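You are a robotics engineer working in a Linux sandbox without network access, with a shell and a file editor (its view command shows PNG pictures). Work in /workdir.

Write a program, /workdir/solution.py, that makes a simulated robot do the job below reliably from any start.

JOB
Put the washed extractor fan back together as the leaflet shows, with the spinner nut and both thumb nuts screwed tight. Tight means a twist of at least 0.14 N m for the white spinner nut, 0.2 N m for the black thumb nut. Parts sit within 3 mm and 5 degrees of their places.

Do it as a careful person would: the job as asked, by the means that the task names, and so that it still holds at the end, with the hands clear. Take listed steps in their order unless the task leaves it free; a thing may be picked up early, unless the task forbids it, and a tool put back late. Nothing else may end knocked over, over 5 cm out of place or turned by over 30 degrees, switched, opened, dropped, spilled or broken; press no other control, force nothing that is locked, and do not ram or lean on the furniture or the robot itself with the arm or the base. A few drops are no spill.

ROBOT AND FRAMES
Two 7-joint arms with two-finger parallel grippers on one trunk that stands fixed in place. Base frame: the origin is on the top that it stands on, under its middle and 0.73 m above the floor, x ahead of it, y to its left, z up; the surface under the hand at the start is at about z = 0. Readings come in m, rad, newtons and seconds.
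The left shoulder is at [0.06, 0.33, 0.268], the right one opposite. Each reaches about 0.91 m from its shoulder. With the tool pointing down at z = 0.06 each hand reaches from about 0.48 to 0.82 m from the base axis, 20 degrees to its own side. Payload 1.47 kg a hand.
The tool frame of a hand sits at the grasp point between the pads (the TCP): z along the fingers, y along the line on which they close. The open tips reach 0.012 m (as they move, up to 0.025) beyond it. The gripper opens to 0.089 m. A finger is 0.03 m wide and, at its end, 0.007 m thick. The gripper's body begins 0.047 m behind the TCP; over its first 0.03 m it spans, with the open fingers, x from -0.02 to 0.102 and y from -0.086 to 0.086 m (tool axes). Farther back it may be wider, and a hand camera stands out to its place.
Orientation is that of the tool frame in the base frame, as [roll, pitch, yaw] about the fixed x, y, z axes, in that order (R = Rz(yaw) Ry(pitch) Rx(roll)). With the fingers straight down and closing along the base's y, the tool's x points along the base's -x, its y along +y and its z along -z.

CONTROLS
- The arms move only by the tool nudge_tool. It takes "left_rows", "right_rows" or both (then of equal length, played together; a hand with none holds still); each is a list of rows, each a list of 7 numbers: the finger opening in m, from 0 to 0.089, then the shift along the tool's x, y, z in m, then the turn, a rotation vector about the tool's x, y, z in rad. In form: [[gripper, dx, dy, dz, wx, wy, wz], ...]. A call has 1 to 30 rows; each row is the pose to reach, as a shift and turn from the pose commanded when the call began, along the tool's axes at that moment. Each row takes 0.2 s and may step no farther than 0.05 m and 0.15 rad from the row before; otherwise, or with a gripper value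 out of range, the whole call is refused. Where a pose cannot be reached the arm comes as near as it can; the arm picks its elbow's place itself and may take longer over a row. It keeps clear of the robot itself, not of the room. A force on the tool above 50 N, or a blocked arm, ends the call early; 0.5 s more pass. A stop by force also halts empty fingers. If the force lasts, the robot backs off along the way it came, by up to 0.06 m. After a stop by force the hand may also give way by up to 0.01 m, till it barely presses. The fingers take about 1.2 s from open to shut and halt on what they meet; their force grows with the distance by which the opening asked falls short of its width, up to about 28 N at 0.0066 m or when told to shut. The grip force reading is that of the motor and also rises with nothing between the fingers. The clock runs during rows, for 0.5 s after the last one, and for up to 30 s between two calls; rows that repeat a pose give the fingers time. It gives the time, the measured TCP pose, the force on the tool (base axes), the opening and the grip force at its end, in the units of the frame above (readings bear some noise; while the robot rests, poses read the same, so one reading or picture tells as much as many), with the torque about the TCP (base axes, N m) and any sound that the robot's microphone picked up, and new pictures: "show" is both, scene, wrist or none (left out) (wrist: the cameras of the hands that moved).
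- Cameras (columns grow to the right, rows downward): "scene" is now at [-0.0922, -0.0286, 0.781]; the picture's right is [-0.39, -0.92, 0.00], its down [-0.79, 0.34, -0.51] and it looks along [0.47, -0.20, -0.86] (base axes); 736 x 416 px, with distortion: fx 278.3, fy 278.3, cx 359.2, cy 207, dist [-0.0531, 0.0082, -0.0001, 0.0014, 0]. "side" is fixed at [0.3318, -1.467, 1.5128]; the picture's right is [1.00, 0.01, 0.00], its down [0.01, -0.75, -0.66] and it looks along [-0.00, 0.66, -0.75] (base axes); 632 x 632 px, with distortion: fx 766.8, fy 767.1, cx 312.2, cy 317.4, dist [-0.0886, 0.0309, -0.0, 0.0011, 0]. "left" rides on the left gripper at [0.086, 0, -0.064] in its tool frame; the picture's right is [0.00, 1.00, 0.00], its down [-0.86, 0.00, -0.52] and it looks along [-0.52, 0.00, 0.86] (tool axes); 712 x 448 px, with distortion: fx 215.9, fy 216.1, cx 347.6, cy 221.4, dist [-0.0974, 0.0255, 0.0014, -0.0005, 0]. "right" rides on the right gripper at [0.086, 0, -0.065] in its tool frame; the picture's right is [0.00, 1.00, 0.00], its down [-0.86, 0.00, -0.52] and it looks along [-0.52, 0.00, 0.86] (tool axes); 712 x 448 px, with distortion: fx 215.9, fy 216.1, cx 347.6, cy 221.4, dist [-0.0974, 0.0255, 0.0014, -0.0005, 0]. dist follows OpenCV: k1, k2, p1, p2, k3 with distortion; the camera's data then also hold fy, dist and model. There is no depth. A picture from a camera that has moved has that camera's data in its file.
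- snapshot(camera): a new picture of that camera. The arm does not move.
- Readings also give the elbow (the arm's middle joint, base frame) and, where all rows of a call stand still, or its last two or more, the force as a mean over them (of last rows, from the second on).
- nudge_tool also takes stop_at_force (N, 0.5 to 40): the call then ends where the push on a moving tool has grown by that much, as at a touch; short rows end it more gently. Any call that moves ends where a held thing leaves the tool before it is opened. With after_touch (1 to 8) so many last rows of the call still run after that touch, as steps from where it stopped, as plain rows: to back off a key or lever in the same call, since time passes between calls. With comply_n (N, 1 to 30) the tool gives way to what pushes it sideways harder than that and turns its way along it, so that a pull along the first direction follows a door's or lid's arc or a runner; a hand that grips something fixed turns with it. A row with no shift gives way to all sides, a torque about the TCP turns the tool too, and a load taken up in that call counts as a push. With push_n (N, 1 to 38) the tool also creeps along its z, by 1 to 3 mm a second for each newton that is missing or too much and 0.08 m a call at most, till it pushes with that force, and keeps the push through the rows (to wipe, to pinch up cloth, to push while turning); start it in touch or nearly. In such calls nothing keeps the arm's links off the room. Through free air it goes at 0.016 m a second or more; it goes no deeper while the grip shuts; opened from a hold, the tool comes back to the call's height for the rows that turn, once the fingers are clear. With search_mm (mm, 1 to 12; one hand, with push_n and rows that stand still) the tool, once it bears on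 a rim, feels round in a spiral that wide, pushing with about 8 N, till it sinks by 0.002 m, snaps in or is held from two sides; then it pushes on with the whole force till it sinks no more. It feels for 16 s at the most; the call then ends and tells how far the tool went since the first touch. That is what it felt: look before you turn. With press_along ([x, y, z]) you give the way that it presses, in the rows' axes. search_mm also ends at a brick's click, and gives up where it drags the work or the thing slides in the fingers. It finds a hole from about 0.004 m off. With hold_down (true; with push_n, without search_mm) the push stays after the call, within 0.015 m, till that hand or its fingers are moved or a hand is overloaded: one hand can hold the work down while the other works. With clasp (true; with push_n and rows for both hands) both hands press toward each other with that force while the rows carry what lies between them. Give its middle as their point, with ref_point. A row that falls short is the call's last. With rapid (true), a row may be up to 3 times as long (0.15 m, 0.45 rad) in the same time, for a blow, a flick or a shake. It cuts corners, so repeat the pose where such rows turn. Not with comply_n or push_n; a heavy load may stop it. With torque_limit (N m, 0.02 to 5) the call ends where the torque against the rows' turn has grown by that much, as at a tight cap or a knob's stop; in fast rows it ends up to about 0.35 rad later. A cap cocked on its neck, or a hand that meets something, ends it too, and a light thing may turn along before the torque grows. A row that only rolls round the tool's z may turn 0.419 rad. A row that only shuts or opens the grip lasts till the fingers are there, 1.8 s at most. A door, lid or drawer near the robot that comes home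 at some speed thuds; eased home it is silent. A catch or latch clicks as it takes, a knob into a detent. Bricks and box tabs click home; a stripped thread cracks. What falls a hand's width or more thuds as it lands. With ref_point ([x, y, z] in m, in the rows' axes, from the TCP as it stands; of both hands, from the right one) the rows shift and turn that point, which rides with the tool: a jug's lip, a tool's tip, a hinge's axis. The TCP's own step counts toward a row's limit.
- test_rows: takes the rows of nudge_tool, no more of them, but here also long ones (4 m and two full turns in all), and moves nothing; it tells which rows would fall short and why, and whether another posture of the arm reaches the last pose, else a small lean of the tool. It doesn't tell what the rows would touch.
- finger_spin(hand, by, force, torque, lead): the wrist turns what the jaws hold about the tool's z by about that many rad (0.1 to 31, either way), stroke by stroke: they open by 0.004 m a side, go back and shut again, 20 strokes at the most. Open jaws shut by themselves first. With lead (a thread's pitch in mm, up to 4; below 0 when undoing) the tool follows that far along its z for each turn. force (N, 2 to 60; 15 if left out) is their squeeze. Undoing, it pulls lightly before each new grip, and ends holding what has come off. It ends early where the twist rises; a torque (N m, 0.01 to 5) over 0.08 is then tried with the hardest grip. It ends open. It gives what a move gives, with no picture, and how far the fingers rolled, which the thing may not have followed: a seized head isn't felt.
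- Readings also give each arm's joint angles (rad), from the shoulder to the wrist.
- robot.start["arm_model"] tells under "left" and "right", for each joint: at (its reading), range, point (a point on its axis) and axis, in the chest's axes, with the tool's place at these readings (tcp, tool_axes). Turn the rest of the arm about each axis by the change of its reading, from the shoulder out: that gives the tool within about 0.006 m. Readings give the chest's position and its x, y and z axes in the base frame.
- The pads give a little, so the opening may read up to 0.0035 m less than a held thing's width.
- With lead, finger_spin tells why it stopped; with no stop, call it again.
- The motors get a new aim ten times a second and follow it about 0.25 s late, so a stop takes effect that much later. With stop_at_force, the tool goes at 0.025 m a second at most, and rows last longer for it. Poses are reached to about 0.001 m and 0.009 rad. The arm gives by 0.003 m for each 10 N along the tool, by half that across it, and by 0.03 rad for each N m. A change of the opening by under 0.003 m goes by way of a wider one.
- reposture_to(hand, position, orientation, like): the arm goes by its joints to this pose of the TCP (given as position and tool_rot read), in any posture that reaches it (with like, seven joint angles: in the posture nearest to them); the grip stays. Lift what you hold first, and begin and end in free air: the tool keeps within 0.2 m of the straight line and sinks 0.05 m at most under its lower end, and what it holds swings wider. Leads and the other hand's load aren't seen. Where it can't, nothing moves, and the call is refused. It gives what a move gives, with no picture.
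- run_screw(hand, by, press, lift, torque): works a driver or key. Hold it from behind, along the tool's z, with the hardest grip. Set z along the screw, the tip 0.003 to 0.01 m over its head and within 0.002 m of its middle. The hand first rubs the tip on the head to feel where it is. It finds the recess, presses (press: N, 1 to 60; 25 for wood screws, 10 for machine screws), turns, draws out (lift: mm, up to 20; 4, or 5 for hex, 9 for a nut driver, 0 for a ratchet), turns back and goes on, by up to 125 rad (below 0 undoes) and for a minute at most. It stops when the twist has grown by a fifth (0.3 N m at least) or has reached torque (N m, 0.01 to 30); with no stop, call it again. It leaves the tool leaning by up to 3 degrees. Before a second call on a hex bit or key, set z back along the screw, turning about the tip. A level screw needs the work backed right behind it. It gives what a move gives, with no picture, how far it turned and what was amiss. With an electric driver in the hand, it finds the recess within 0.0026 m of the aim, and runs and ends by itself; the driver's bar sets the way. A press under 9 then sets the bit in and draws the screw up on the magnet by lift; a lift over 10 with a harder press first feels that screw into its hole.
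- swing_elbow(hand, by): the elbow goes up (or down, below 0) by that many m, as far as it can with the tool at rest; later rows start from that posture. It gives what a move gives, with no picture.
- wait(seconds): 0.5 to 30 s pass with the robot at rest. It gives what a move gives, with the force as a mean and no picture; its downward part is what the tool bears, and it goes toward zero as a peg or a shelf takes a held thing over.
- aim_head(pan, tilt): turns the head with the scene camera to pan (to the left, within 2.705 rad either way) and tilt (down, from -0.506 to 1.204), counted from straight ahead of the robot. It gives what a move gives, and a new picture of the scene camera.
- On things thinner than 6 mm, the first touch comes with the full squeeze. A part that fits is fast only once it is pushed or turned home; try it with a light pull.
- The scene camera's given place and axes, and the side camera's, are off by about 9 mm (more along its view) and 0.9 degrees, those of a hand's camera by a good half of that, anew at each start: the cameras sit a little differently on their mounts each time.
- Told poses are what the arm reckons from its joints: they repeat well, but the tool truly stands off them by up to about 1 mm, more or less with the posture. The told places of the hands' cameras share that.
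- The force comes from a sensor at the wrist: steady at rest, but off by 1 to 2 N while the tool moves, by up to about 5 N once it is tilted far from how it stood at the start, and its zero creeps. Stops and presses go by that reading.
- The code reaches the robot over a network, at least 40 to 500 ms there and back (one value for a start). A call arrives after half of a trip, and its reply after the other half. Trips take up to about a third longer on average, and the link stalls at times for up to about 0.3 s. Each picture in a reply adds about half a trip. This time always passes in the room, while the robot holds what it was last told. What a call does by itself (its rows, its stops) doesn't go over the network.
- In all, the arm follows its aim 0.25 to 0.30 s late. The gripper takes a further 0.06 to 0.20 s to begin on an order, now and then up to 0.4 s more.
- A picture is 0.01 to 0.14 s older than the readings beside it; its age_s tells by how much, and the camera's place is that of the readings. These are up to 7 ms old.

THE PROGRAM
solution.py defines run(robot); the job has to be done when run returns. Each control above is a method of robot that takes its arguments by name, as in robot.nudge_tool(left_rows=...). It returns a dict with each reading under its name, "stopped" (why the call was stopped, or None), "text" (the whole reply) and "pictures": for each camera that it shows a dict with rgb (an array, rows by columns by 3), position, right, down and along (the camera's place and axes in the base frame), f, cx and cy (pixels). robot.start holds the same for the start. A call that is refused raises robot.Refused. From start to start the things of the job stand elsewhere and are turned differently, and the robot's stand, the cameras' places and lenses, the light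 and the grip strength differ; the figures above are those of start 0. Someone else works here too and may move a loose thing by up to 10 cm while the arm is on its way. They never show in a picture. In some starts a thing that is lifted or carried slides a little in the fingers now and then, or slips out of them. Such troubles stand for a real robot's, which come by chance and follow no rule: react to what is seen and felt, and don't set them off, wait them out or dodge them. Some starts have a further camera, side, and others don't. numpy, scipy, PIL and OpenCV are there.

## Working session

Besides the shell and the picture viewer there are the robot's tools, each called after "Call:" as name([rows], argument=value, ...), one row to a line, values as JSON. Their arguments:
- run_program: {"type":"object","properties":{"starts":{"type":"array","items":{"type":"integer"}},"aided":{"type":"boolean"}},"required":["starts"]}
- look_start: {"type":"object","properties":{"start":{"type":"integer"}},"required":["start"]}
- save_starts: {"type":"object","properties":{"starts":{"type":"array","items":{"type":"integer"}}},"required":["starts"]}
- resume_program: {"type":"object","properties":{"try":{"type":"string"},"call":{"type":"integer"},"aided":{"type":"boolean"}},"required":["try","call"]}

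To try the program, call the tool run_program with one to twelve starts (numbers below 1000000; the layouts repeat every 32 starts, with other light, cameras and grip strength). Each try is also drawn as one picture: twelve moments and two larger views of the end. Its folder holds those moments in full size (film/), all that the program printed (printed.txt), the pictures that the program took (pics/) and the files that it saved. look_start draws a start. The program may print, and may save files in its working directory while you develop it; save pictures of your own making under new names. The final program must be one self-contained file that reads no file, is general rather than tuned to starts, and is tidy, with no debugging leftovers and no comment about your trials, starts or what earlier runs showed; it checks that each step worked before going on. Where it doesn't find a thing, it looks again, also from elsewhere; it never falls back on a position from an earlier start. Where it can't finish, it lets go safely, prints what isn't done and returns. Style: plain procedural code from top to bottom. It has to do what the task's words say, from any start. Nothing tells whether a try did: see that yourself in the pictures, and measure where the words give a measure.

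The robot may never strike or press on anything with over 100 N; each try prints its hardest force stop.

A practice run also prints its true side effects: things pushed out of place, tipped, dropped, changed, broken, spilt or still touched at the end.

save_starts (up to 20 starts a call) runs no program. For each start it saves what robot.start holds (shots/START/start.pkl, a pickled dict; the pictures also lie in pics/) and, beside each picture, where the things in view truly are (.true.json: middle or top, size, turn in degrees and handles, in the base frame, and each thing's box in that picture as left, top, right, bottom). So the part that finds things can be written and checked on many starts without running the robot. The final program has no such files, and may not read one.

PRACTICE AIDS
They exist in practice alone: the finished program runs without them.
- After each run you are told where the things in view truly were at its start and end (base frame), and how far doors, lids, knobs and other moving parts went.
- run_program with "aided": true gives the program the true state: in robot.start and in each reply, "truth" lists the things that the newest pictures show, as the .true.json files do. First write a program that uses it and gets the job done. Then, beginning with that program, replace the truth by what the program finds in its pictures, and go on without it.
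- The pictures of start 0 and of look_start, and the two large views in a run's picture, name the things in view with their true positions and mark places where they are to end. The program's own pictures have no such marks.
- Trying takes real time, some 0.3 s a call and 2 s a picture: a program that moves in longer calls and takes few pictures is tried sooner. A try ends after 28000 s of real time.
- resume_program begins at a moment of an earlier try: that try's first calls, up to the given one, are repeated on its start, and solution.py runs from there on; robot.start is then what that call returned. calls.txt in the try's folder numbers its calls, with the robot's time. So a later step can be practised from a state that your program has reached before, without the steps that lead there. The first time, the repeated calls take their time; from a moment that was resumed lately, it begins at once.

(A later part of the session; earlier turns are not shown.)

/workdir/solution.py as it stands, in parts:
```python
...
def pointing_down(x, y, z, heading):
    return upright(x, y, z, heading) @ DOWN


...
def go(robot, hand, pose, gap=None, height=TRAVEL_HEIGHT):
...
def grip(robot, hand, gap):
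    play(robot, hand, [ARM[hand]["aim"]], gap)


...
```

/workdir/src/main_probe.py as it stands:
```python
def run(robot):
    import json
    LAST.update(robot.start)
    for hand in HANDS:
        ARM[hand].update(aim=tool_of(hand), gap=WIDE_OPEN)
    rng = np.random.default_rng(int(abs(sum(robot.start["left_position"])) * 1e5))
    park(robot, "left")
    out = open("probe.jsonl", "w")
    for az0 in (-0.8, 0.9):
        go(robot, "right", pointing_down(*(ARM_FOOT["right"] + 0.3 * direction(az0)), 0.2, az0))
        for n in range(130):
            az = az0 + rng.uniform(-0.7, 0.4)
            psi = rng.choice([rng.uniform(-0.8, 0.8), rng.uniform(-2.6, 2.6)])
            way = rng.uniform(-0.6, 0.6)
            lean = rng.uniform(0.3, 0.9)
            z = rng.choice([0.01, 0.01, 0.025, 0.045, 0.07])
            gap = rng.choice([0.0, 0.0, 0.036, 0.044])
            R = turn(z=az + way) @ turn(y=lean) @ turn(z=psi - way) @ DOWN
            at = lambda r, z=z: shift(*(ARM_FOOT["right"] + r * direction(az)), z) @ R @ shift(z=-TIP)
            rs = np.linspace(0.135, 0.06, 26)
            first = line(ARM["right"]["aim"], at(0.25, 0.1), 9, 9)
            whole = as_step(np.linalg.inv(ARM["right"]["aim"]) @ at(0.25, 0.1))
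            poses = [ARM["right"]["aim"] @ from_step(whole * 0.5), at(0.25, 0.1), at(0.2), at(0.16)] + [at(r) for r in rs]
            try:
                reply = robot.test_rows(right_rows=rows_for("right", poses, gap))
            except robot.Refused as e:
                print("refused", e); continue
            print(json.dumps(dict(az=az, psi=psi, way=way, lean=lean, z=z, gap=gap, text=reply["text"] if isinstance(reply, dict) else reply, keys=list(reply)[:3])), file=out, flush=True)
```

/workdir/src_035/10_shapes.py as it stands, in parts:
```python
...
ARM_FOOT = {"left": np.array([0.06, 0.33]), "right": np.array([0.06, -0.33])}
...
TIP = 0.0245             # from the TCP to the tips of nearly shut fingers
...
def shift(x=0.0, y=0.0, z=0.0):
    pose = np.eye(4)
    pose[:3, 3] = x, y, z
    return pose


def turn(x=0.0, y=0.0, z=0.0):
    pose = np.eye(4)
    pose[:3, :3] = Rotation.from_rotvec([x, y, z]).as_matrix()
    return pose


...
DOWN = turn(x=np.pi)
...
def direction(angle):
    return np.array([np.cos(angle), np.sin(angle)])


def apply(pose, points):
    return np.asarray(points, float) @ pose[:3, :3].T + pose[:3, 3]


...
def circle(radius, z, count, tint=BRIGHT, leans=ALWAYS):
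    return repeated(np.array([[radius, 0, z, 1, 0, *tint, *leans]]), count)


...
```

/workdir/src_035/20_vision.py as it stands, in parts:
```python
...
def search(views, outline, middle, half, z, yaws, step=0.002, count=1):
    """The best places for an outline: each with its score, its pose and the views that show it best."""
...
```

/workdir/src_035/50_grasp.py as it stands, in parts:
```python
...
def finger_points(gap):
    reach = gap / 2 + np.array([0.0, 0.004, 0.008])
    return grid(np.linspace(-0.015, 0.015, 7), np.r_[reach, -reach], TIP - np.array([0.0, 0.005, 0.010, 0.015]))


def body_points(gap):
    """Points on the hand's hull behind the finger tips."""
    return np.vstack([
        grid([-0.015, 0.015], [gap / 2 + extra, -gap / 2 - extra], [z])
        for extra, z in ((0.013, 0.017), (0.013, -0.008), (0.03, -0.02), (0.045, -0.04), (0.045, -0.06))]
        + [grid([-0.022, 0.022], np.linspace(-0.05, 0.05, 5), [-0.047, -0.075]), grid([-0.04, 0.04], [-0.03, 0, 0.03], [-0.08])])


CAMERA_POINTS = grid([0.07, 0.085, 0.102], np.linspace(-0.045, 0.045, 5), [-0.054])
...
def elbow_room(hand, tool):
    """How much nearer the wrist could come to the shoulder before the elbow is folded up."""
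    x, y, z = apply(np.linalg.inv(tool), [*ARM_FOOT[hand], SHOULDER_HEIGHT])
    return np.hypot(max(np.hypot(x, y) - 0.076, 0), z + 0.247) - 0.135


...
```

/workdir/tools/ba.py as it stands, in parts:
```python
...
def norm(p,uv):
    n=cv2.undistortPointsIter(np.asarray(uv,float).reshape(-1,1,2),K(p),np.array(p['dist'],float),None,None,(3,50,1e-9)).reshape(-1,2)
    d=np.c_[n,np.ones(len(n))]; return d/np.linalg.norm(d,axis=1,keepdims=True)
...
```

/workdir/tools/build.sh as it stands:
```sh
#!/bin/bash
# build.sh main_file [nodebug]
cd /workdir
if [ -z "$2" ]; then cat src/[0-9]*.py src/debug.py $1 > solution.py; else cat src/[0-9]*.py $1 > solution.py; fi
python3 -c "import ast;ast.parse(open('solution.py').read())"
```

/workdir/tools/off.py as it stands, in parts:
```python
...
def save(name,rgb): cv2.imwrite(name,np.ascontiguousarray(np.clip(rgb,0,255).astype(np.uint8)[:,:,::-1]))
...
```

Call:
run_program(starts=[12,14,3,19], aided=true)

```text
start 12: the program ran to its end; ended at 75 s after 264 calls; force stops 0; side effects: none; picture: runs/036_start12/film.png
truly, at the start (base frame, m): extractor fan frame middle [0.307, -0.2, 0.057], turned -90.0 degrees; black shaft collar middle [0.114, -0.248, 0.006], turned -130.0 degrees; blue propeller middle [0.266, -0.415, 0.017], turned -90.0 degrees; orange oil trap middle [0.065, -0.527, 0.015], turned 75.0 degrees; white front panel middle [0.308, 0.054, 0.015], turned -90.0 degrees; cream louvre slat middle [0.202, -0.59, 0.014], turned -90.0 degrees; cream louvre slat middle [0.224, -0.59, 0.014], turned -90.0 degrees; cream louvre slat middle [0.246, -0.59, 0.014], turned -90.0 degrees; cream louvre slat middle [0.268, -0.59, 0.014], turned -90.0 degrees; cream louvre slat middle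 [0.29, -0.59, 0.014], turned -90.0 degrees; cream louvre slat middle [0.312, -0.59, 0.014], turned -90.0 degrees; cream louvre slat middle [0.334, -0.59, 0.014], turned -90.0 degrees; silver clamp bar middle [0.308, 0.259, 0.02], turned -90.0 degrees; silver clamp bar middle [0.308, 0.203, 0.02], turned -90.0 degrees; white spinner nut middle [0.407, -0.614, 0.014], turned -59.0 degrees; black thumb nut middle [0.367, -0.492, 0.012], turned 16.0 degrees
truly, at the end (base frame, m): extractor fan frame middle [0.307, -0.2, 0.057], turned -90.0 degrees; black shaft collar middle [0.114, -0.248, 0.006], turned -130.0 degrees; blue propeller middle [0.266, -0.415, 0.017], turned -90.0 degrees; orange oil trap middle [0.065, -0.527, 0.015], turned 75.0 degrees; white front panel middle [0.308, 0.054, 0.015], turned -90.0 degrees; cream louvre slat middle [0.202, -0.59, 0.014], turned -90.0 degrees; cream louvre slat middle [0.224, -0.59, 0.014], turned -90.0 degrees; cream louvre slat middle [0.246, -0.59, 0.014], turned -90.0 degrees; cream louvre slat middle [0.268, -0.59, 0.014], turned -90.0 degrees; cream louvre slat middle [0.29, -0.59, 0.014], turned -90.0 degrees; cream louvre slat middle [0.312, -0.59, 0.014], turned -90.0 degrees; cream louvre slat middle [0.334, -0.59, 0.014], turned -90.0 degrees; silver clamp bar middle [0.308, 0.259, 0.02], turned -90.0 degrees; silver clamp bar middle [0.308, 0.203, 0.02], turned -90.0 degrees; white spinner nut middle [0.407, -0.614, 0.014], turned -59.0 degrees; black thumb nut middle [0.367, -0.492, 0.012], turned 16.0 degrees

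start 14: the program ran to its end; ended at 96 s after 264 calls; force stops 0; side effects: none; picture: runs/036_start14/film.png
truly, at the start (base frame, m): extractor fan frame middle [0.307, -0.2, 0.057], turned -90.0 degrees; black shaft collar middle [0.403, -0.37, 0.01], turned -90.0 degrees; blue propeller middle [0.266, -0.415, 0.017], turned -90.0 degrees; orange oil trap middle [0.405, -0.625, 0.019], turned -90.0 degrees; white front panel middle [0.303, 0.059, 0.015], turned -91.0 degrees; cream louvre slat middle [0.202, -0.59, 0.014], turned -90.0 degrees; cream louvre slat middle [0.224, -0.59, 0.014], turned -90.0 degrees; cream louvre slat middle [0.246, -0.59, 0.014], turned -90.0 degrees; cream louvre slat middle [0.268, -0.59, 0.014], turned -90.0 degrees; cream louvre slat middle [0.29, -0.59, 0.014], turned -90.0 degrees; cream louvre slat middle [0.312, -0.59, 0.014], turned -90.0 degrees; cream louvre slat middle [0.334, -0.59, 0.014], turned -90.0 degrees; silver clamp bar middle [0.306, 0.264, 0.02], turned -91.0 degrees; silver clamp bar middle [0.305, 0.208, 0.02], turned -91.0 degrees; white spinner nut middle [0.134, -0.396, 0.01], turned -145.0 degrees; black thumb nut middle [0.151, -0.492, 0.008], turned -63.0 degrees
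truly, at the end (base frame, m): extractor fan frame middle [0.307, -0.2, 0.057], turned -90.0 degrees; black shaft collar middle [0.403, -0.37, 0.01], turned -90.0 degrees; blue propeller middle [0.266, -0.415, 0.017], turned -90.0 degrees; orange oil trap middle [0.405, -0.625, 0.019], turned -90.0 degrees; white front panel middle [0.303, 0.059, 0.015], turned -91.0 degrees; cream louvre slat middle [0.202, -0.59, 0.014], turned -90.0 degrees; cream louvre slat middle [0.224, -0.59, 0.014], turned -90.0 degrees; cream louvre slat middle [0.246, -0.59, 0.014], turned -90.0 degrees; cream louvre slat middle [0.268, -0.59, 0.014], turned -90.0 degrees; cream louvre slat middle [0.29, -0.59, 0.014], turned -90.0 degrees; cream louvre slat middle [0.312, -0.59, 0.014], turned -90.0 degrees; cream louvre slat middle [0.334, -0.59, 0.014], turned -90.0 degrees; silver clamp bar middle [0.306, 0.264, 0.02], turned -91.0 degrees; silver clamp bar middle [0.305, 0.208, 0.02], turned -91.0 degrees; white spinner nut middle [0.134, -0.396, 0.01], turned -145.0 degrees; black thumb nut middle [0.151, -0.492, 0.008], turned -63.0 degrees

start 3: the program ran to its end; ended at 64 s after 264 calls; force stops 0; side effects: none; picture: runs/036_start3/film.png
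truly, at the start (base frame, m): extractor fan frame middle [0.307, -0.2, 0.057], turned -90.0 degrees; black shaft collar middle [0.403, -0.37, 0.01], turned -90.0 degrees; blue propeller middle [0.266, -0.415, 0.017], turned -90.0 degrees; orange oil trap middle [0.404, -0.585, 0.019], turned -111.0 degrees; white front panel middle [0.308, 0.054, 0.015], turned -90.0 degrees; cream louvre slat middle [0.202, -0.59, 0.014], turned -90.0 degrees; cream louvre slat middle [0.224, -0.59, 0.014], turned -90.0 degrees; cream louvre slat middle [0.246, -0.59, 0.014], turned -90.0 degrees; cream louvre slat middle [0.268, -0.59, 0.014], turned -90.0 degrees; cream louvre slat middle [0.29, -0.59, 0.014], turned -90.0 degrees; cream louvre slat middle [0.312, -0.59, 0.014], turned -90.0 degrees; cream louvre slat middle [0.334, -0.59, 0.014], turned -90.0 degrees; silver clamp bar middle [0.308, 0.259, 0.02], turned -90.0 degrees; silver clamp bar middle [0.308, 0.203, 0.02], turned -90.0 degrees; white spinner nut middle [0.403, -0.425, 0.014], turned -90.0 degrees; black thumb nut middle [0.498, -0.537, 0.008], turned 79.0 degrees
truly, at the end (base frame, m): extractor fan frame middle [0.307, -0.2, 0.057], turned -90.0 degrees; black shaft collar middle [0.403, -0.37, 0.01], turned -90.0 degrees; blue propeller middle [0.266, -0.415, 0.017], turned -90.0 degrees; orange oil trap middle [0.404, -0.585, 0.019], turned -111.0 degrees; white front panel middle [0.308, 0.054, 0.015], turned -90.0 degrees; cream louvre slat middle [0.202, -0.59, 0.014], turned -90.0 degrees; cream louvre slat middle [0.224, -0.59, 0.014], turned -90.0 degrees; cream louvre slat middle [0.246, -0.59, 0.014], turned -90.0 degrees; cream louvre slat middle [0.268, -0.59, 0.014], turned -90.0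 degrees; cream louvre slat middle [0.29, -0.59, 0.014], turned -90.0 degrees; cream louvre slat middle [0.312, -0.59, 0.014], turned -90.0 degrees; cream louvre slat middle [0.334, -0.59, 0.014], turned -90.0 degrees; silver clamp bar middle [0.308, 0.259, 0.02], turned -90.0 degrees; silver clamp bar middle [0.308, 0.203, 0.02], turned -90.0 degrees; white spinner nut middle [0.403, -0.425, 0.014], turned -90.0 degrees; black thumb nut middle [0.498, -0.537, 0.008], turned 79.0 degrees

start 19: the program ran to its end; ended at 94 s after 265 calls; force stops 0; side effects: none; picture: runs/036_start19/film.png
truly, at the start (base frame, m): extractor fan frame middle [0.307, 0.1, 0.057], turned -90.0 degrees; black shaft collar middle [0.398, -0.049, 0.01], turned 53.0 degrees; blue propeller middle [0.266, -0.115, 0.017], turned -90.0 degrees; orange oil trap middle [0.391, -0.284, 0.019], turned 131.0 degrees; white front panel middle [0.308, 0.354, 0.015], turned -90.0 degrees; cream louvre slat middle [0.202, -0.29, 0.014], turned -90.0 degrees; cream louvre slat middle [0.224, -0.29, 0.014], turned -90.0 degrees; cream louvre slat middle [0.246, -0.29, 0.014], turned -90.0 degrees; cream louvre slat middle [0.268, -0.29, 0.014], turned -90.0 degrees; cream louvre slat middle [0.29, -0.29, 0.014], turned -90.0 degrees; cream louvre slat middle [0.312, -0.29, 0.014], turned -90.0 degrees; cream louvre slat middle [0.334, -0.29, 0.014], turned -90.0 degrees; silver clamp bar middle [0.308, 0.559, 0.02], turned -90.0 degrees; silver clamp bar middle [0.308, 0.503, 0.02], turned -90.0 degrees; white spinner nut middle [0.52, -0.334, 0.01], turned -63.0 degrees; black thumb nut middle [0.084, -0.222, 0.008], turned -121.0 degrees
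truly, at the end (base frame, m): extractor fan frame middle [0.307, 0.1, 0.057], turned -90.0 degrees; black shaft collar middle [0.398, -0.049, 0.01], turned 53.0 degrees; blue propeller middle [0.266, -0.115, 0.017], turned -90.0 degrees; orange oil trap middle [0.391, -0.284, 0.019], turned 131.0 degrees; white front panel middle [0.308, 0.354, 0.015], turned -90.0 degrees; cream louvre slat middle [0.202, -0.29, 0.014], turned -90.0 degrees; cream louvre slat middle [0.224, -0.29, 0.014], turned -90.0 degrees; cream louvre slat middle [0.246, -0.29, 0.014], turned -90.0 degrees; cream louvre slat middle [0.268, -0.29, 0.014], turned -90.0 degrees; cream louvre slat middle [0.29, -0.29, 0.014], turned -90.0 degrees; cream louvre slat middle [0.312, -0.29, 0.014], turned -90.0 degrees; cream louvre slat middle [0.334, -0.29, 0.014], turned -90.0 degrees; silver clamp bar middle [0.308, 0.559, 0.02], turned -90.0 degrees; silver clamp bar middle [0.308, 0.503, 0.02], turned -90.0 degrees; white spinner nut middle [0.52, -0.334, 0.01], turned -63.0 degrees; black thumb nut middle [0.084, -0.222, 0.008], turned -121.0 degrees
```

```bash
cd /workdir && cat > tools/t_probe.py <<'EOF'
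exec(open('/workdir/tools/off.py').read())
import re,collections
D=[json.loads(l) for f in glob.glob('runs/036*/probe.jsonl') for l in open(f)]
rs=np.r_[.3,.25,.2,.16,np.linspace(0.135, 0.06, 26)]
for d in D:
    m=re.search(r'\(row (\d+): ([^;]*); short by ([\d.]+) m and ([\d.]+)',d['text'])
    d['row'],d['why'],d['short']=(int(m[1]),m[2],float(m[3])) if m else (31,'none',0)
    d['r']=rs[d['row']-1] if d['row']<31 else .057
def tool(d,r): return shift(*(ARM_FOOT["right"] + r * direction(d['az'])), d['z']) @ turn(z=d['az'] + d['way']) @ turn(y=d['lean']) @ turn(z=d['psi'] - d['way']) @ DOWN @ shift(z=-TIP)
if __name__=='__main__':
  print(collections.Counter(d['why'] for d in D)); print(D[0]['keys'], D[0]['text'])
  for d in sorted([d for d in D if abs(d['psi'])<.4 and abs(d['way'])<.3],key=lambda d:(d['gap'],d['z'],d['lean']))[::2]:
    print(*[round(d[k],2) if k not in('z','gap') else d[k] for k in('gap','z','lean','az','psi','way')],round(d['r']*1000),d['why'][:32],d['short'],round(elbow_room('right',tool(d,d['r']))*1000))
EOF
python3 tools/t_probe.py
```

```text
Counter({"the arm would meet the robot's body": 1025, 'none': 14, 'joint 4 at its end (1 is at the shoulder)': 1})
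['stopped', 'text', 'right hand would fall short'] right hand would fall short: row 23, 24, 25, 26, 27, 28, 29, 30 (row 23: the arm would meet the robot's body; short by 0.003 m and 0.0 rad; no clear posture reaches the last pose from here)
0.0 0.01 0.32 -0.66 -0.3 0.1 90 the arm would meet the robot's b 0.005 -29
0.0 0.01 0.35 -1.05 -0.37 -0.06 84 the arm would meet the robot's b 0.004 -26
0.0 0.01 0.39 1.24 -0.01 0.07 69 the arm would meet the robot's b 0.006 -30
0.0 0.01 0.4 -0.41 -0.24 -0.19 81 the arm would meet the robot's b 0.005 -18
0.0 0.01 0.42 0.58 -0.05 0.27 78 the arm would meet the robot's b 0.005 -16
0.0 0.01 0.43 -0.76 -0.25 -0.04 75 the arm would meet the robot's b 0.005 -14
0.0 0.01 0.44 -1.09 0.03 -0.23 75 the arm would meet the robot's b 0.003 -13
0.0 0.01 0.46 0.61 -0.04 -0.25 69 the arm would meet the robot's b 0.006 -14
0.0 0.01 0.47 -1.36 0.12 -0.3 75 the arm would meet the robot's b 0.004 -5
0.0 0.01 0.49 0.77 0.23 0.21 66 the arm would meet the robot's b 0.006 -7
0.0 0.01 0.54 -1.08 0.3 0.13 84 the arm would meet the robot's b 0.005 22
0.0 0.01 0.59 0.56 0.24 0.05 69 the arm would meet the robot's b 0.006 22
0.0 0.01 0.66 0.91 -0.13 0.21 75 the arm would meet the robot's b 0.005 45
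0.0 0.01 0.68 -1.22 -0.32 -0.01 66 the arm would meet the robot's b 0.004 42
0.0 0.01 0.72 1.06 0.29 -0.27 63 the arm would meet the robot's b 0.003 47
0.0 0.01 0.75 0.53 0.13 0.05 60 the arm would meet the robot's b 0.004 55
0.0 0.01 0.76 -0.52 0.14 -0.19 75 the arm would meet the robot's b 0.005 72
0.0 0.01 0.79 1.28 0.25 -0.21 63 the arm would meet the robot's b 0.006 66
0.0 0.01 0.82 -1.29 0.12 -0.12 66 the arm would meet the robot's b 0.005 77
0.0 0.01 0.86 1.29 -0.39 0.17 75 the arm would meet the robot's b 0.005 97
0.0 0.025 0.37 1.14 0.04 0.02 72 the arm would meet the robot's b 0.004 -28
0.0 0.025 0.59 0.68 -0.1 0.28 78 the arm would meet the robot's b 0.004 31
0.0 0.025 0.64 -1.48 0.19 0.07 72 the arm would meet the robot's b 0.004 39
0.0 0.025 0.78 -1.05 0.16 0.29 75 the arm would meet the robot's b 0.006 75
0.0 0.025 0.83 -0.82 0.07 0.1 69 the arm would meet the robot's b 0.006 82
0.0 0.025 0.84 0.73 -0.16 0.1 72 the arm would meet the robot's b 0.005 89
0.0 0.045 0.31 -0.78 -0.2 0.18 90 the arm would meet the robot's b 0.005 -19
0.0 0.045 0.34 -1.31 0.3 0.3 87 the arm would meet the robot's b 0.004 -17
0.0 0.045 0.38 0.42 0.21 -0.2 84 the arm would meet the robot's b 0.004 -8
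0.0 0.045 0.51 -1.49 -0.37 0.18 78 the arm would meet the robot's b 0.006 16
0.0 0.045 0.54 -0.96 -0.09 -0.28 69 the arm would meet the robot's b 0.004 15
0.0 0.045 0.58 0.41 0.24 0.29 72 the arm would meet the robot's b 0.006 28
0.0 0.045 0.65 -0.51 0.27 -0.28 84 the arm would meet the robot's b 0.005 53
0.0 0.045 0.69 -0.91 0.39 -0.24 87 the arm would meet the robot's b 0.004 68
0.0 0.045 0.73 -0.78 -0.1 -0.26 63 the arm would meet the robot's b 0.006 53
0.0 0.07 0.33 -1.0 0.08 -0.28 87 the arm would meet the robot's b 0.003 -3
0.0 0.07 0.44 0.35 -0.06 -0.02 78 the arm would meet the robot's b 0.004 14
0.0 0.07 0.55 -1.1 -0.04 -0.04 69 the arm would meet the robot's b 0.004 27
0.0 0.07 0.59 -1.33 0.15 -0.28 66 the arm would meet the robot's b 0.004 33
0.0 0.07 0.62 0.21 -0.37 -0.1 78 the arm would meet the robot's b 0.005 52
0.0 0.07 0.73 0.93 -0.09 -0.19 72 the arm would meet the robot's b 0.005 69
0.0 0.07 0.79 0.68 -0.26 -0.06 72 the arm would meet the robot's b 0.005 81
0.0 0.07 0.87 1.12 0.22 0.17 60 the arm would meet the robot's b 0.004 86
0.036 0.01 0.42 0.71 -0.02 0.15 75 the arm would meet the robot's b 0.004 -17
0.036 0.01 0.47 0.73 0.19 0.23 63 the arm would meet the robot's b 0.005 -16
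0.036 0.01 0.62 0.68 -0.3 -0.21 84 the arm would meet the robot's b 0.005 43
0.036 0.01 0.65 0.8 0.17 0.09 60 the arm would meet the robot's b 0.003 28
0.036 0.01 0.66 0.24 -0.4 -0.06 90 the arm would meet the robot's b 0.003 62
0.036 0.01 0.69 -1.18 0.31 -0.26 78 the arm would meet the robot's b 0.006 54
0.036 0.01 0.71 -1.03 0.25 -0.26 78 the arm would meet the robot's b 0.004 61
0.036 0.01 0.77 0.71 -0.06 -0.14 66 the arm would meet the robot's b 0.004 65
0.036 0.01 0.81 1.02 -0.23 -0.2 75 the arm would meet the robot's b 0.003 84
0.036 0.01 0.85 -1.08 0.03 -0.26 63 the arm would meet the robot's b 0.006 80
0.036 0.025 0.52 1.09 -0.34 -0.09 87 the arm would meet the robot's b 0.005 23
0.036 0.025 0.72 0.32 0.19 0.27 69 the arm would meet the robot's b 0.006 55
0.036 0.025 0.81 -0.51 -0.18 -0.18 60 the arm would meet the robot's b 0.006 68
0.036 0.045 0.44 1.26 0.2 0.1 72 the arm would meet the robot's b 0.004 -5
0.036 0.045 0.45 -0.45 -0.16 -0.21 72 the arm would meet the robot's b 0.005 -2
0.036 0.045 0.52 -0.61 -0.24 -0.01 72 the arm would meet the robot's b 0.004 15
0.036 0.045 0.61 0.71 0.37 0.2 75 the arm would meet the robot's b 0.004 38
0.036 0.045 0.69 -1.28 -0.16 -0.19 63 the arm would meet the robot's b 0.004 44
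0.036 0.045 0.76 0.78 0.16 -0.14 63 the arm would meet the robot's b 0.004 60
0.036 0.045 0.9 1.29 0.37 -0.15 66 the arm would meet the robot's b 0.004 95
0.036 0.07 0.33 1.24 0.23 -0.07 84 the arm would meet the robot's b 0.004 -5
0.036 0.07 0.43 0.46 -0.11 0.11 78 the arm would meet the robot's b 0.005 11
0.036 0.07 0.5 0.35 0.01 -0.22 75 the arm would meet the robot's b 0.004 22
0.036 0.07 0.59 1.26 -0.34 -0.1 75 the arm would meet the robot's b 0.005 42
0.036 0.07 0.61 -1.38 -0.23 -0.15 69 the arm would meet the robot's b 0.005 40
0.036 0.07 0.7 -1.34 -0.28 -0.19 69 the arm would meet the robot's b 0.003 59
0.036 0.07 0.83 -0.72 -0.06 0.1 66 the arm would meet the robot's b 0.004 84
0.044 0.01 0.31 -0.73 0.06 0.02 90 the arm would meet the robot's b 0.004 -32
0.044 0.01 0.37 0.85 -0.02 -0.05 75 the arm would meet the robot's b 0.005 -30
0.044 0.01 0.4 -1.28 -0.32 0.12 78 the arm would meet the robot's b 0.003 -19
0.044 0.01 0.42 0.46 0.28 0.26 75 the arm would meet the robot's b 0.005 -18
0.044 0.01 0.57 1.14 0.33 -0.07 72 the arm would meet the robot's b 0.003 19
0.044 0.01 0.58 0.62 -0.33 -0.1 87 the arm would meet the robot's b 0.006 38
0.044 0.01 0.65 -0.6 0.32 -0.25 87 the arm would meet the robot's b 0.004 54
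0.044 0.01 0.68 0.74 0.06 0.28 69 the arm would meet the robot's b 0.006 43
0.044 0.01 0.72 0.31 -0.29 -0.25 81 the arm would meet the robot's b 0.004 66
0.044 0.01 0.85 -0.85 -0.27 -0.11 57 none 0 77
0.044 0.01 0.9 0.23 -0.14 -0.29 60 the arm would meet the robot's b 0.004 89
0.044 0.025 0.48 -1.1 -0.13 -0.22 66 the arm would meet the robot's b 0.005 -8
0.044 0.025 0.77 0.32 -0.05 0.02 72 the arm would meet the robot's b 0.003 71
0.044 0.045 0.39 0.38 0.38 0.12 87 the arm would meet the robot's b 0.004 -2
0.044 0.045 0.49 -1.35 0.14 0.04 75 the arm would meet the robot's b 0.005 9
0.044 0.045 0.83 -1.4 -0.1 0.23 60 the arm would meet the robot's b 0.005 72
0.044 0.045 0.87 -1.48 -0.01 -0.22 60 the arm would meet the robot's b 0.005 83
0.044 0.07 0.34 -1.3 0.14 0.02 84 the arm would meet the robot's b 0.004 -2
0.044 0.07 0.39 -0.58 0.39 0.11 93 the arm would meet the robot's b 0.003 15
0.044 0.07 0.59 1.23 -0.2 -0.04 72 the arm would meet the robot's b 0.005 39
0.044 0.07 0.63 -0.45 -0.11 -0.17 66 the arm would meet the robot's b 0.003 41
0.044 0.07 0.8 -0.96 0.16 0.28 75 the arm would meet the robot's b 0.006 85
```

```bash
cd /workdir && python3 - <<'EOF'
s=open('src/main_probe.py').read()
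s=s.replace('''    for az0 in (-0.8, 0.9):
        go(robot, "right", pointing_down(*(ARM_FOOT["right"] + 0.3 * direction(az0)), 0.2, az0))
        for n in range(130):''','''    for az0, gap in ((-0.8, 0.0), (-0.8, 0.04), (0.9, 0.04), (0.9, 0.0)):
        go(robot, "right", pointing_down(*(ARM_FOOT["right"] + 0.3 * direction(az0)), 0.2, az0), gap)
        grip(robot, "right", gap)
        for n in range(100):''').replace('''            gap = rng.choice([0.0, 0.0, 0.036, 0.044])
''','').replace("np.linspace(0.135, 0.06, 26)","np.linspace(0.14, 0.065, 26)")
open('src/main_probe.py','w').write(s)
EOF
tools/build.sh src/main_probe.py nodebug; sed -i 's/^\(\s*\)dbg(.*/\1pass/; /# DEV$/d' solution.py; python3 -c "import ast;ast.parse(open('solution.py').read())"
```

```text
(no output)
```

Call:
run_program(starts=[12,14], aided=true)

```text
start 12: the program ran to its end; ended at 114 s after 410 calls; force stops 0; side effects: none; picture: runs/037_start12/film.png
truly, at the start (base frame, m): extractor fan frame middle [0.307, -0.2, 0.057], turned -90.0 degrees; black shaft collar middle [0.114, -0.248, 0.006], turned -130.0 degrees; blue propeller middle [0.266, -0.415, 0.017], turned -90.0 degrees; orange oil trap middle [0.065, -0.527, 0.015], turned 75.0 degrees; white front panel middle [0.308, 0.054, 0.015], turned -90.0 degrees; cream louvre slat middle [0.202, -0.59, 0.014], turned -90.0 degrees; cream louvre slat middle [0.224, -0.59, 0.014], turned -90.0 degrees; cream louvre slat middle [0.246, -0.59, 0.014], turned -90.0 degrees; cream louvre slat middle [0.268, -0.59, 0.014], turned -90.0 degrees; cream louvre slat middle [0.29, -0.59, 0.014], turned -90.0 degrees; cream louvre slat middle [0.312, -0.59, 0.014], turned -90.0 degrees; cream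 louvre slat middle [0.334, -0.59, 0.014], turned -90.0 degrees; silver clamp bar middle [0.308, 0.259, 0.02], turned -90.0 degrees; silver clamp bar middle [0.308, 0.203, 0.02], turned -90.0 degrees; white spinner nut middle [0.407, -0.614, 0.014], turned -59.0 degrees; black thumb nut middle [0.367, -0.492, 0.012], turned 16.0 degrees
truly, at the end (base frame, m): extractor fan frame middle [0.307, -0.2, 0.057], turned -90.0 degrees; black shaft collar middle [0.114, -0.248, 0.006], turned -130.0 degrees; blue propeller middle [0.266, -0.415, 0.017], turned -90.0 degrees; orange oil trap middle [0.065, -0.527, 0.015], turned 75.0 degrees; white front panel middle [0.308, 0.054, 0.015], turned -90.0 degrees; cream louvre slat middle [0.202, -0.59, 0.014], turned -90.0 degrees; cream louvre slat middle [0.224, -0.59, 0.014], turned -90.0 degrees; cream louvre slat middle [0.246, -0.59, 0.014], turned -90.0 degrees; cream louvre slat middle [0.268, -0.59, 0.014], turned -90.0 degrees; cream louvre slat middle [0.29, -0.59, 0.014], turned -90.0 degrees; cream louvre slat middle [0.312, -0.59, 0.014], turned -90.0 degrees; cream louvre slat middle [0.334, -0.59, 0.014], turned -90.0 degrees; silver clamp bar middle [0.308, 0.259, 0.02], turned -90.0 degrees; silver clamp bar middle [0.308, 0.203, 0.02], turned -90.0 degrees; white spinner nut middle [0.407, -0.614, 0.014], turned -59.0 degrees; black thumb nut middle [0.367, -0.492, 0.012], turned 16.0 degrees

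start 14: the program ran to its end; ended at 148 s after 410 calls; force stops 0; side effects: none; picture: runs/037_start14/film.png
truly, at the start (base frame, m): extractor fan frame middle [0.307, -0.2, 0.057], turned -90.0 degrees; black shaft collar middle [0.403, -0.37, 0.01], turned -90.0 degrees; blue propeller middle [0.266, -0.415, 0.017], turned -90.0 degrees; orange oil trap middle [0.405, -0.625, 0.019], turned -90.0 degrees; white front panel middle [0.303, 0.059, 0.015], turned -91.0 degrees; cream louvre slat middle [0.202, -0.59, 0.014], turned -90.0 degrees; cream louvre slat middle [0.224, -0.59, 0.014], turned -90.0 degrees; cream louvre slat middle [0.246, -0.59, 0.014], turned -90.0 degrees; cream louvre slat middle [0.268, -0.59, 0.014], turned -90.0 degrees; cream louvre slat middle [0.29, -0.59, 0.014], turned -90.0 degrees; cream louvre slat middle [0.312, -0.59, 0.014], turned -90.0 degrees; cream louvre slat middle [0.334, -0.59, 0.014], turned -90.0 degrees; silver clamp bar middle [0.306, 0.264, 0.02], turned -91.0 degrees; silver clamp bar middle [0.305, 0.208, 0.02], turned -91.0 degrees; white spinner nut middle [0.134, -0.396, 0.01], turned -145.0 degrees; black thumb nut middle [0.151, -0.492, 0.008], turned -63.0 degrees
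truly, at the end (base frame, m): extractor fan frame middle [0.307, -0.2, 0.057], turned -90.0 degrees; black shaft collar middle [0.403, -0.37, 0.01], turned -90.0 degrees; blue propeller middle [0.266, -0.415, 0.017], turned -90.0 degrees; orange oil trap middle [0.405, -0.625, 0.019], turned -90.0 degrees; white front panel middle [0.303, 0.059, 0.015], turned -91.0 degrees; cream louvre slat middle [0.202, -0.59, 0.014], turned -90.0 degrees; cream louvre slat middle [0.224, -0.59, 0.014], turned -90.0 degrees; cream louvre slat middle [0.246, -0.59, 0.014], turned -90.0 degrees; cream louvre slat middle [0.268, -0.59, 0.014], turned -90.0 degrees; cream louvre slat middle [0.29, -0.59, 0.014], turned -90.0 degrees; cream louvre slat middle [0.312, -0.59, 0.014], turned -90.0 degrees; cream louvre slat middle [0.334, -0.59, 0.014], turned -90.0 degrees; silver clamp bar middle [0.306, 0.264, 0.02], turned -91.0 degrees; silver clamp bar middle [0.305, 0.208, 0.02], turned -91.0 degrees; white spinner nut middle [0.134, -0.396, 0.01], turned -145.0 degrees; black thumb nut middle [0.151, -0.492, 0.008], turned -63.0 degrees
```

```bash
cd /workdir && cat > tools/t_probe2.py <<'EOF'
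exec(open('/workdir/tools/off.py').read())
import re,collections
D=[]
for run,rs,g in (('036',np.linspace(0.135, 0.06, 26),.089),('037',np.linspace(0.14, 0.065, 26),None)):
  rs=np.r_[.3,.25,.2,.16,rs]
  for f in glob.glob(f'runs/{run}*/probe.jsonl'):
    for l in open(f):
        d=json.loads(l)
        m=re.search(r'\(row (\d+): ([^;]*); short by ([\d.]+) m and ([\d.]+)',d['text'])
        if not m or int(m[1])<6 or 'body' not in m[2]: continue
        d['r']=rs[int(m[1])-1]+float(m[3])*0+.0015; d['short']=float(m[3])
        if g: d['gap']=g
        D.append(d)
def tool(d,r): return shift(*(ARM_FOOT["right"] + r * direction(d['az'])), d['z']) @ turn(z=d['az'] + d['way']) @ turn(y=d['lean']) @ turn(z=d['psi'] - d['way']) @ DOWN @ shift(z=-TIP)
for d in D:
    T=tool(d,d['r']); rr=lambda P: np.linalg.norm(apply(T,P)[:,:2]-ARM_FOOT['right'],axis=1).min()*1000
    d['f']=rr(finger_points(d['gap'])); d['b']=rr(body_points(d['gap'])); d['c']=rr(CAMERA_POINTS); d['e']=elbow_room('right',T)*1000
if __name__=='__main__':
  for g in (0,.04,.089):
    S=[d for d in D if d['gap']==g]
    m=np.array([min(d['f'],d['b'],d['c']) for d in S]); print(g,len(S),np.percentile(m,[0,5,25,50,75,95,100]).round())
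  for d in sorted([d for d in D if d['gap']<.05 and d['z']<.03],key=lambda d:(d['gap'],abs(d['psi'])))[::6]:
    print(*[round(d[k],2) if k not in('z','gap') else d[k] for k in('gap','z','lean','az','psi','way')],'r',round(d['r']*1000),'f b c e',*[round(d[k]) for k in 'fbce'])
EOF
python3 tools/t_probe2.py
```

```text
0 398 [28. 55. 65. 69. 75. 80. 88.]
0.04 398 [33. 57. 67. 71. 76. 80. 84.]
0.089 1023 [33. 54. 62. 67. 72. 77. 85.]
0.0 0.01 0.41 0.46 -0.01 0.13 r 88 f b c e 74 78 183 -6
0.0 0.025 0.63 0.64 -0.03 0.03 r 90 f b c e 78 84 193 56
0.0 0.01 0.62 0.61 -0.07 -0.13 r 82 f b c e 69 74 184 42
0.0 0.025 0.88 -0.42 -0.1 -0.38 r 90 f b c e 79 85 194 111
0.0 0.025 0.68 -0.75 -0.15 0.32 r 88 f b c e 75 80 190 61
0.0 0.01 0.72 -0.58 0.17 -0.28 r 78 f b c e 66 71 182 62
0.0 0.01 0.31 0.21 0.19 -0.42 r 96 f b c e 81 83 183 -29
0.0 0.01 0.34 1.19 -0.22 -0.37 r 82 f b c e 66 68 172 -35
0.0 0.01 0.5 1.01 0.25 -0.44 r 78 f b c e 64 67 173 4
0.0 0.01 0.74 0.63 -0.3 0.16 r 78 f b c e 66 71 181 69
0.0 0.025 0.78 0.61 -0.34 -0.46 r 90 f b c e 77 81 189 84
0.0 0.01 0.89 -0.75 -0.35 -0.08 r 73 f b c e 62 67 175 102
0.0 0.01 0.33 0.59 -0.39 -0.07 r 88 f b c e 72 72 173 -29
0.0 0.025 0.89 0.93 0.43 0.49 r 84 f b c e 72 76 181 106
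0.0 0.025 0.7 -1.22 -0.44 -0.42 r 82 f b c e 68 71 178 58
0.0 0.01 0.78 0.46 0.48 0.05 r 78 f b c e 66 70 178 80
0.0 0.01 0.87 0.34 0.53 0.24 r 78 f b c e 67 71 177 101
0.0 0.01 0.49 -0.98 0.54 0.44 r 78 f b c e 63 64 167 1
0.0 0.01 0.6 0.54 -0.56 0.39 r 82 f b c e 67 69 168 33
0.0 0.025 0.9 1.08 0.59 -0.55 r 84 f b c e 72 76 179 105
0.0 0.025 0.39 0.83 -0.64 0.51 r 88 f b c e 72 68 157 -16
0.0 0.01 0.85 0.45 0.68 0.39 r 78 f b c e 67 70 171 93
0.0 0.01 0.35 0.62 -0.72 0.48 r 94 f b c e 78 70 157 -22
0.0 0.01 0.74 0.99 -0.74 -0.26 r 73 f b c e 60 62 162 62
0.0 0.025 0.47 0.67 -0.82 0.51 r 88 f b c e 73 70 150 6
0.0 0.01 0.63 0.39 0.98 -0.15 r 84 f b c e 73 73 154 46
0.0 0.025 0.83 -0.82 -1.19 -0.53 r 82 f b c e 74 74 152 87
0.0 0.025 0.79 -1.0 -1.29 -0.32 r 78 f b c e 72 73 144 81
0.0 0.01 0.33 -0.57 -1.47 0.58 r 112 f b c e 103 86 114 -14
0.0 0.01 0.77 1.14 1.51 0.16 r 70 f b c e 64 67 123 69
0.0 0.025 0.65 1.04 1.68 0.59 r 78 f b c e 70 70 114 38
0.0 0.025 0.5 0.85 -1.78 0.38 r 88 f b c e 79 72 83 15
0.0 0.025 0.55 -1.09 -1.89 -0.52 r 82 f b c e 71 70 94 19
0.0 0.01 0.45 -0.88 1.96 0.0 r 88 f b c e 76 69 77 3
0.0 0.025 0.33 -0.41 -2.1 -0.31 r 94 f b c e 80 64 66 -20
0.0 0.025 0.88 0.67 -2.21 0.32 r 88 f b c e 78 80 89 111
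0.0 0.01 0.71 -1.04 2.38 0.29 r 73 f b c e 60 62 66 55
0.0 0.01 0.89 0.49 2.51 0.27 r 76 f b c e 64 68 79 104
0.04 0.01 0.44 0.25 -0.01 0.16 r 84 f b c e 74 81 181 -4
0.04 0.01 0.7 -1.09 0.03 0.59 r 70 f b c e 58 66 171 42
0.04 0.01 0.79 0.52 0.04 -0.52 r 82 f b c e 71 80 185 79
0.04 0.01 0.83 0.24 -0.07 0.08 r 78 f b c e 70 79 184 93
0.04 0.01 0.53 -1.09 -0.1 -0.56 r 76 f b c e 62 69 173 4
0.04 0.025 0.44 0.52 -0.13 0.43 r 94 f b c e 80 85 188 6
0.04 0.01 0.76 -0.89 0.15 -0.21 r 78 f b c e 68 76 183 74
0.04 0.01 0.3 -1.04 -0.17 -0.49 r 96 f b c e 81 84 184 -33
0.04 0.01 0.45 1.15 0.2 -0.01 r 73 f b c e 58 64 168 -12
0.04 0.025 0.42 0.64 0.24 0.48 r 90 f b c e 74 77 183 -5
0.04 0.025 0.83 -0.72 -0.27 -0.53 r 88 f b c e 72 77 187 93
0.04 0.01 0.58 1.01 0.28 -0.42 r 78 f b c e 64 68 175 25
0.04 0.025 0.63 -1.46 -0.31 0.48 r 76 f b c e 61 65 172 33
0.04 0.01 0.71 0.72 -0.33 -0.16 r 84 f b c e 70 75 185 69
0.04 0.01 0.78 -0.45 -0.37 -0.38 r 78 f b c e 62 68 178 77
0.04 0.025 0.39 0.39 0.4 -0.39 r 100 f b c e 79 81 182 -1
0.04 0.025 0.74 -1.41 0.44 -0.46 r 84 f b c e 68 72 181 69
0.04 0.01 0.33 -0.68 -0.46 -0.16 r 90 f b c e 68 70 172 -28
0.04 0.025 0.35 0.51 0.49 -0.39 r 103 f b c e 80 81 179 -8
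0.04 0.01 0.63 0.33 0.52 0.27 r 90 f b c e 70 74 183 53
0.04 0.01 0.77 0.87 -0.54 0.41 r 94 f b c e 75 79 187 86
0.04 0.01 0.82 0.39 0.58 -0.34 r 96 f b c e 79 83 191 105
0.04 0.01 0.33 1.13 -0.61 -0.47 r 94 f b c e 68 69 169 -27
0.04 0.025 0.85 0.28 0.66 -0.46 r 100 f b c e 80 84 190 110
0.04 0.01 0.53 -1.04 -0.67 -0.3 r 84 f b c e 60 62 168 19
0.04 0.025 0.68 -1.34 0.69 -0.33 r 90 f b c e 68 71 175 64
0.04 0.025 0.44 0.59 -0.71 -0.32 r 106 f b c e 79 80 180 19
0.04 0.025 0.85 0.84 0.76 0.45 r 94 f b c e 72 75 180 105
0.04 0.01 0.38 -1.18 -0.78 0.51 r 90 f b c e 63 62 151 -18
0.04 0.01 0.58 -1.18 -0.81 -0.08 r 88 f b c e 62 64 166 39
0.04 0.01 0.32 0.69 -1.01 0.46 r 112 f b c e 81 71 152 -13
0.04 0.025 0.87 1.25 1.31 0.02 r 88 f b c e 68 71 153 112
0.04 0.01 0.66 -1.39 1.44 0.49 r 90 f b c e 67 67 137 54
0.04 0.025 0.56 -0.79 -1.58 -0.01 r 100 f b c e 76 77 124 46
0.04 0.01 0.5 1.26 -1.69 -0.58 r 100 f b c e 73 69 116 18
0.04 0.025 0.42 -0.53 -1.81 -0.28 r 109 f b c e 81 73 107 18
0.04 0.025 0.57 0.6 -1.96 0.05 r 106 f b c e 79 79 101 55
0.04 0.01 0.82 -1.18 2.12 0.1 r 88 f b c e 66 69 102 100
0.04 0.025 0.52 0.95 -2.22 0.04 r 100 f b c e 72 73 74 37
0.04 0.025 0.87 -1.11 2.34 0.16 r 88 f b c e 68 72 96 111
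0.04 0.01 0.67 -1.05 -2.44 0.54 r 90 f b c e 66 68 45 54
```

```bash
cd /workdir && cat > /tmp/p.py <<'EOF'
__name__='x'
exec(open('/workdir/tools/t_probe2.py').read())
im=np.full((900,1200,3),255,np.uint8)
cv2.circle(im,(200,450),240,(200,200,200),1); cv2.circle(im,(200,450),3,(0,0,0),-1); cv2.circle(im,(200,450),320,(200,200,200),1)
for d in D:
    if d['gap']>.05 or abs(d['psi'])>1.2 or d['lean']<.5: continue
    T=tool(d,d['r']); P=apply(T,np.vstack([finger_points(d['gap'])]))
    q=P[np.linalg.norm(P[:,:2]-ARM_FOOT['right'],axis=1).argmin()]; u=(q[:2]-ARM_FOOT['right'])*4000
    col={.01:(255,0,0),.025:(0,160,0),.045:(0,0,255),.07:(0,0,0)}[d['z']]
    cv2.circle(im,(int(200+u[0]),int(450-u[1])),3,col,-1 if d['gap']==0 else 1)
    cv2.circle(im,(int(600+np.linalg.norm(u)),int(850-q[2]*8000)),3,col,-1 if d['gap']==0 else 1)
save('v/a.png',im)
EOF
python3 /tmp/p.py; python3 -c "
import cv2
a=cv2.imread('/workdir/runs/035_start61/film/'+sorted(__import__('os').listdir('/workdir/runs/035_start61/film'))[0]); print(a.shape)"; ls runs/035_start61/film; python3 tools/show.py 035_start61 23,24 1.5 1 2>&1 | tail -1; cat tools/show.py; cp v/a.png v/b.png; python3 /tmp/p.py
```

```text
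(400, 640, 3)
00_0s.png
01_41s.png
02_82s.png
03_130s.png
04_186s.png
05_266s.png
06_381s.png
07_533s.png
08_756s.png
09_890s.png
10_1042s.png
11_1190s.png
import sys
exec(open('/workdir/tools/off.py').read())
run=sys.argv[1]; V=load_run(run)
idx=eval(sys.argv[2]) if len(sys.argv)>2 and sys.argv[2]!='-' else range(len(V))
sc=float(sys.argv[3]) if len(sys.argv)>3 else 1.0
cols=int(sys.argv[4]) if len(sys.argv)>4 else 2
crop=eval(sys.argv[5]) if len(sys.argv)>5 else None
ims=[]
for i in idx:
    v=dict(V[i])
    if crop: v['rgb']=v['rgb'][crop[1]:crop[3],crop[0]:crop[2]]
    ims.append(draw(v,sc=sc,text=f"{i} {v['tag']}"))
save('/workdir/v/a.png',tile(ims,cols))
```

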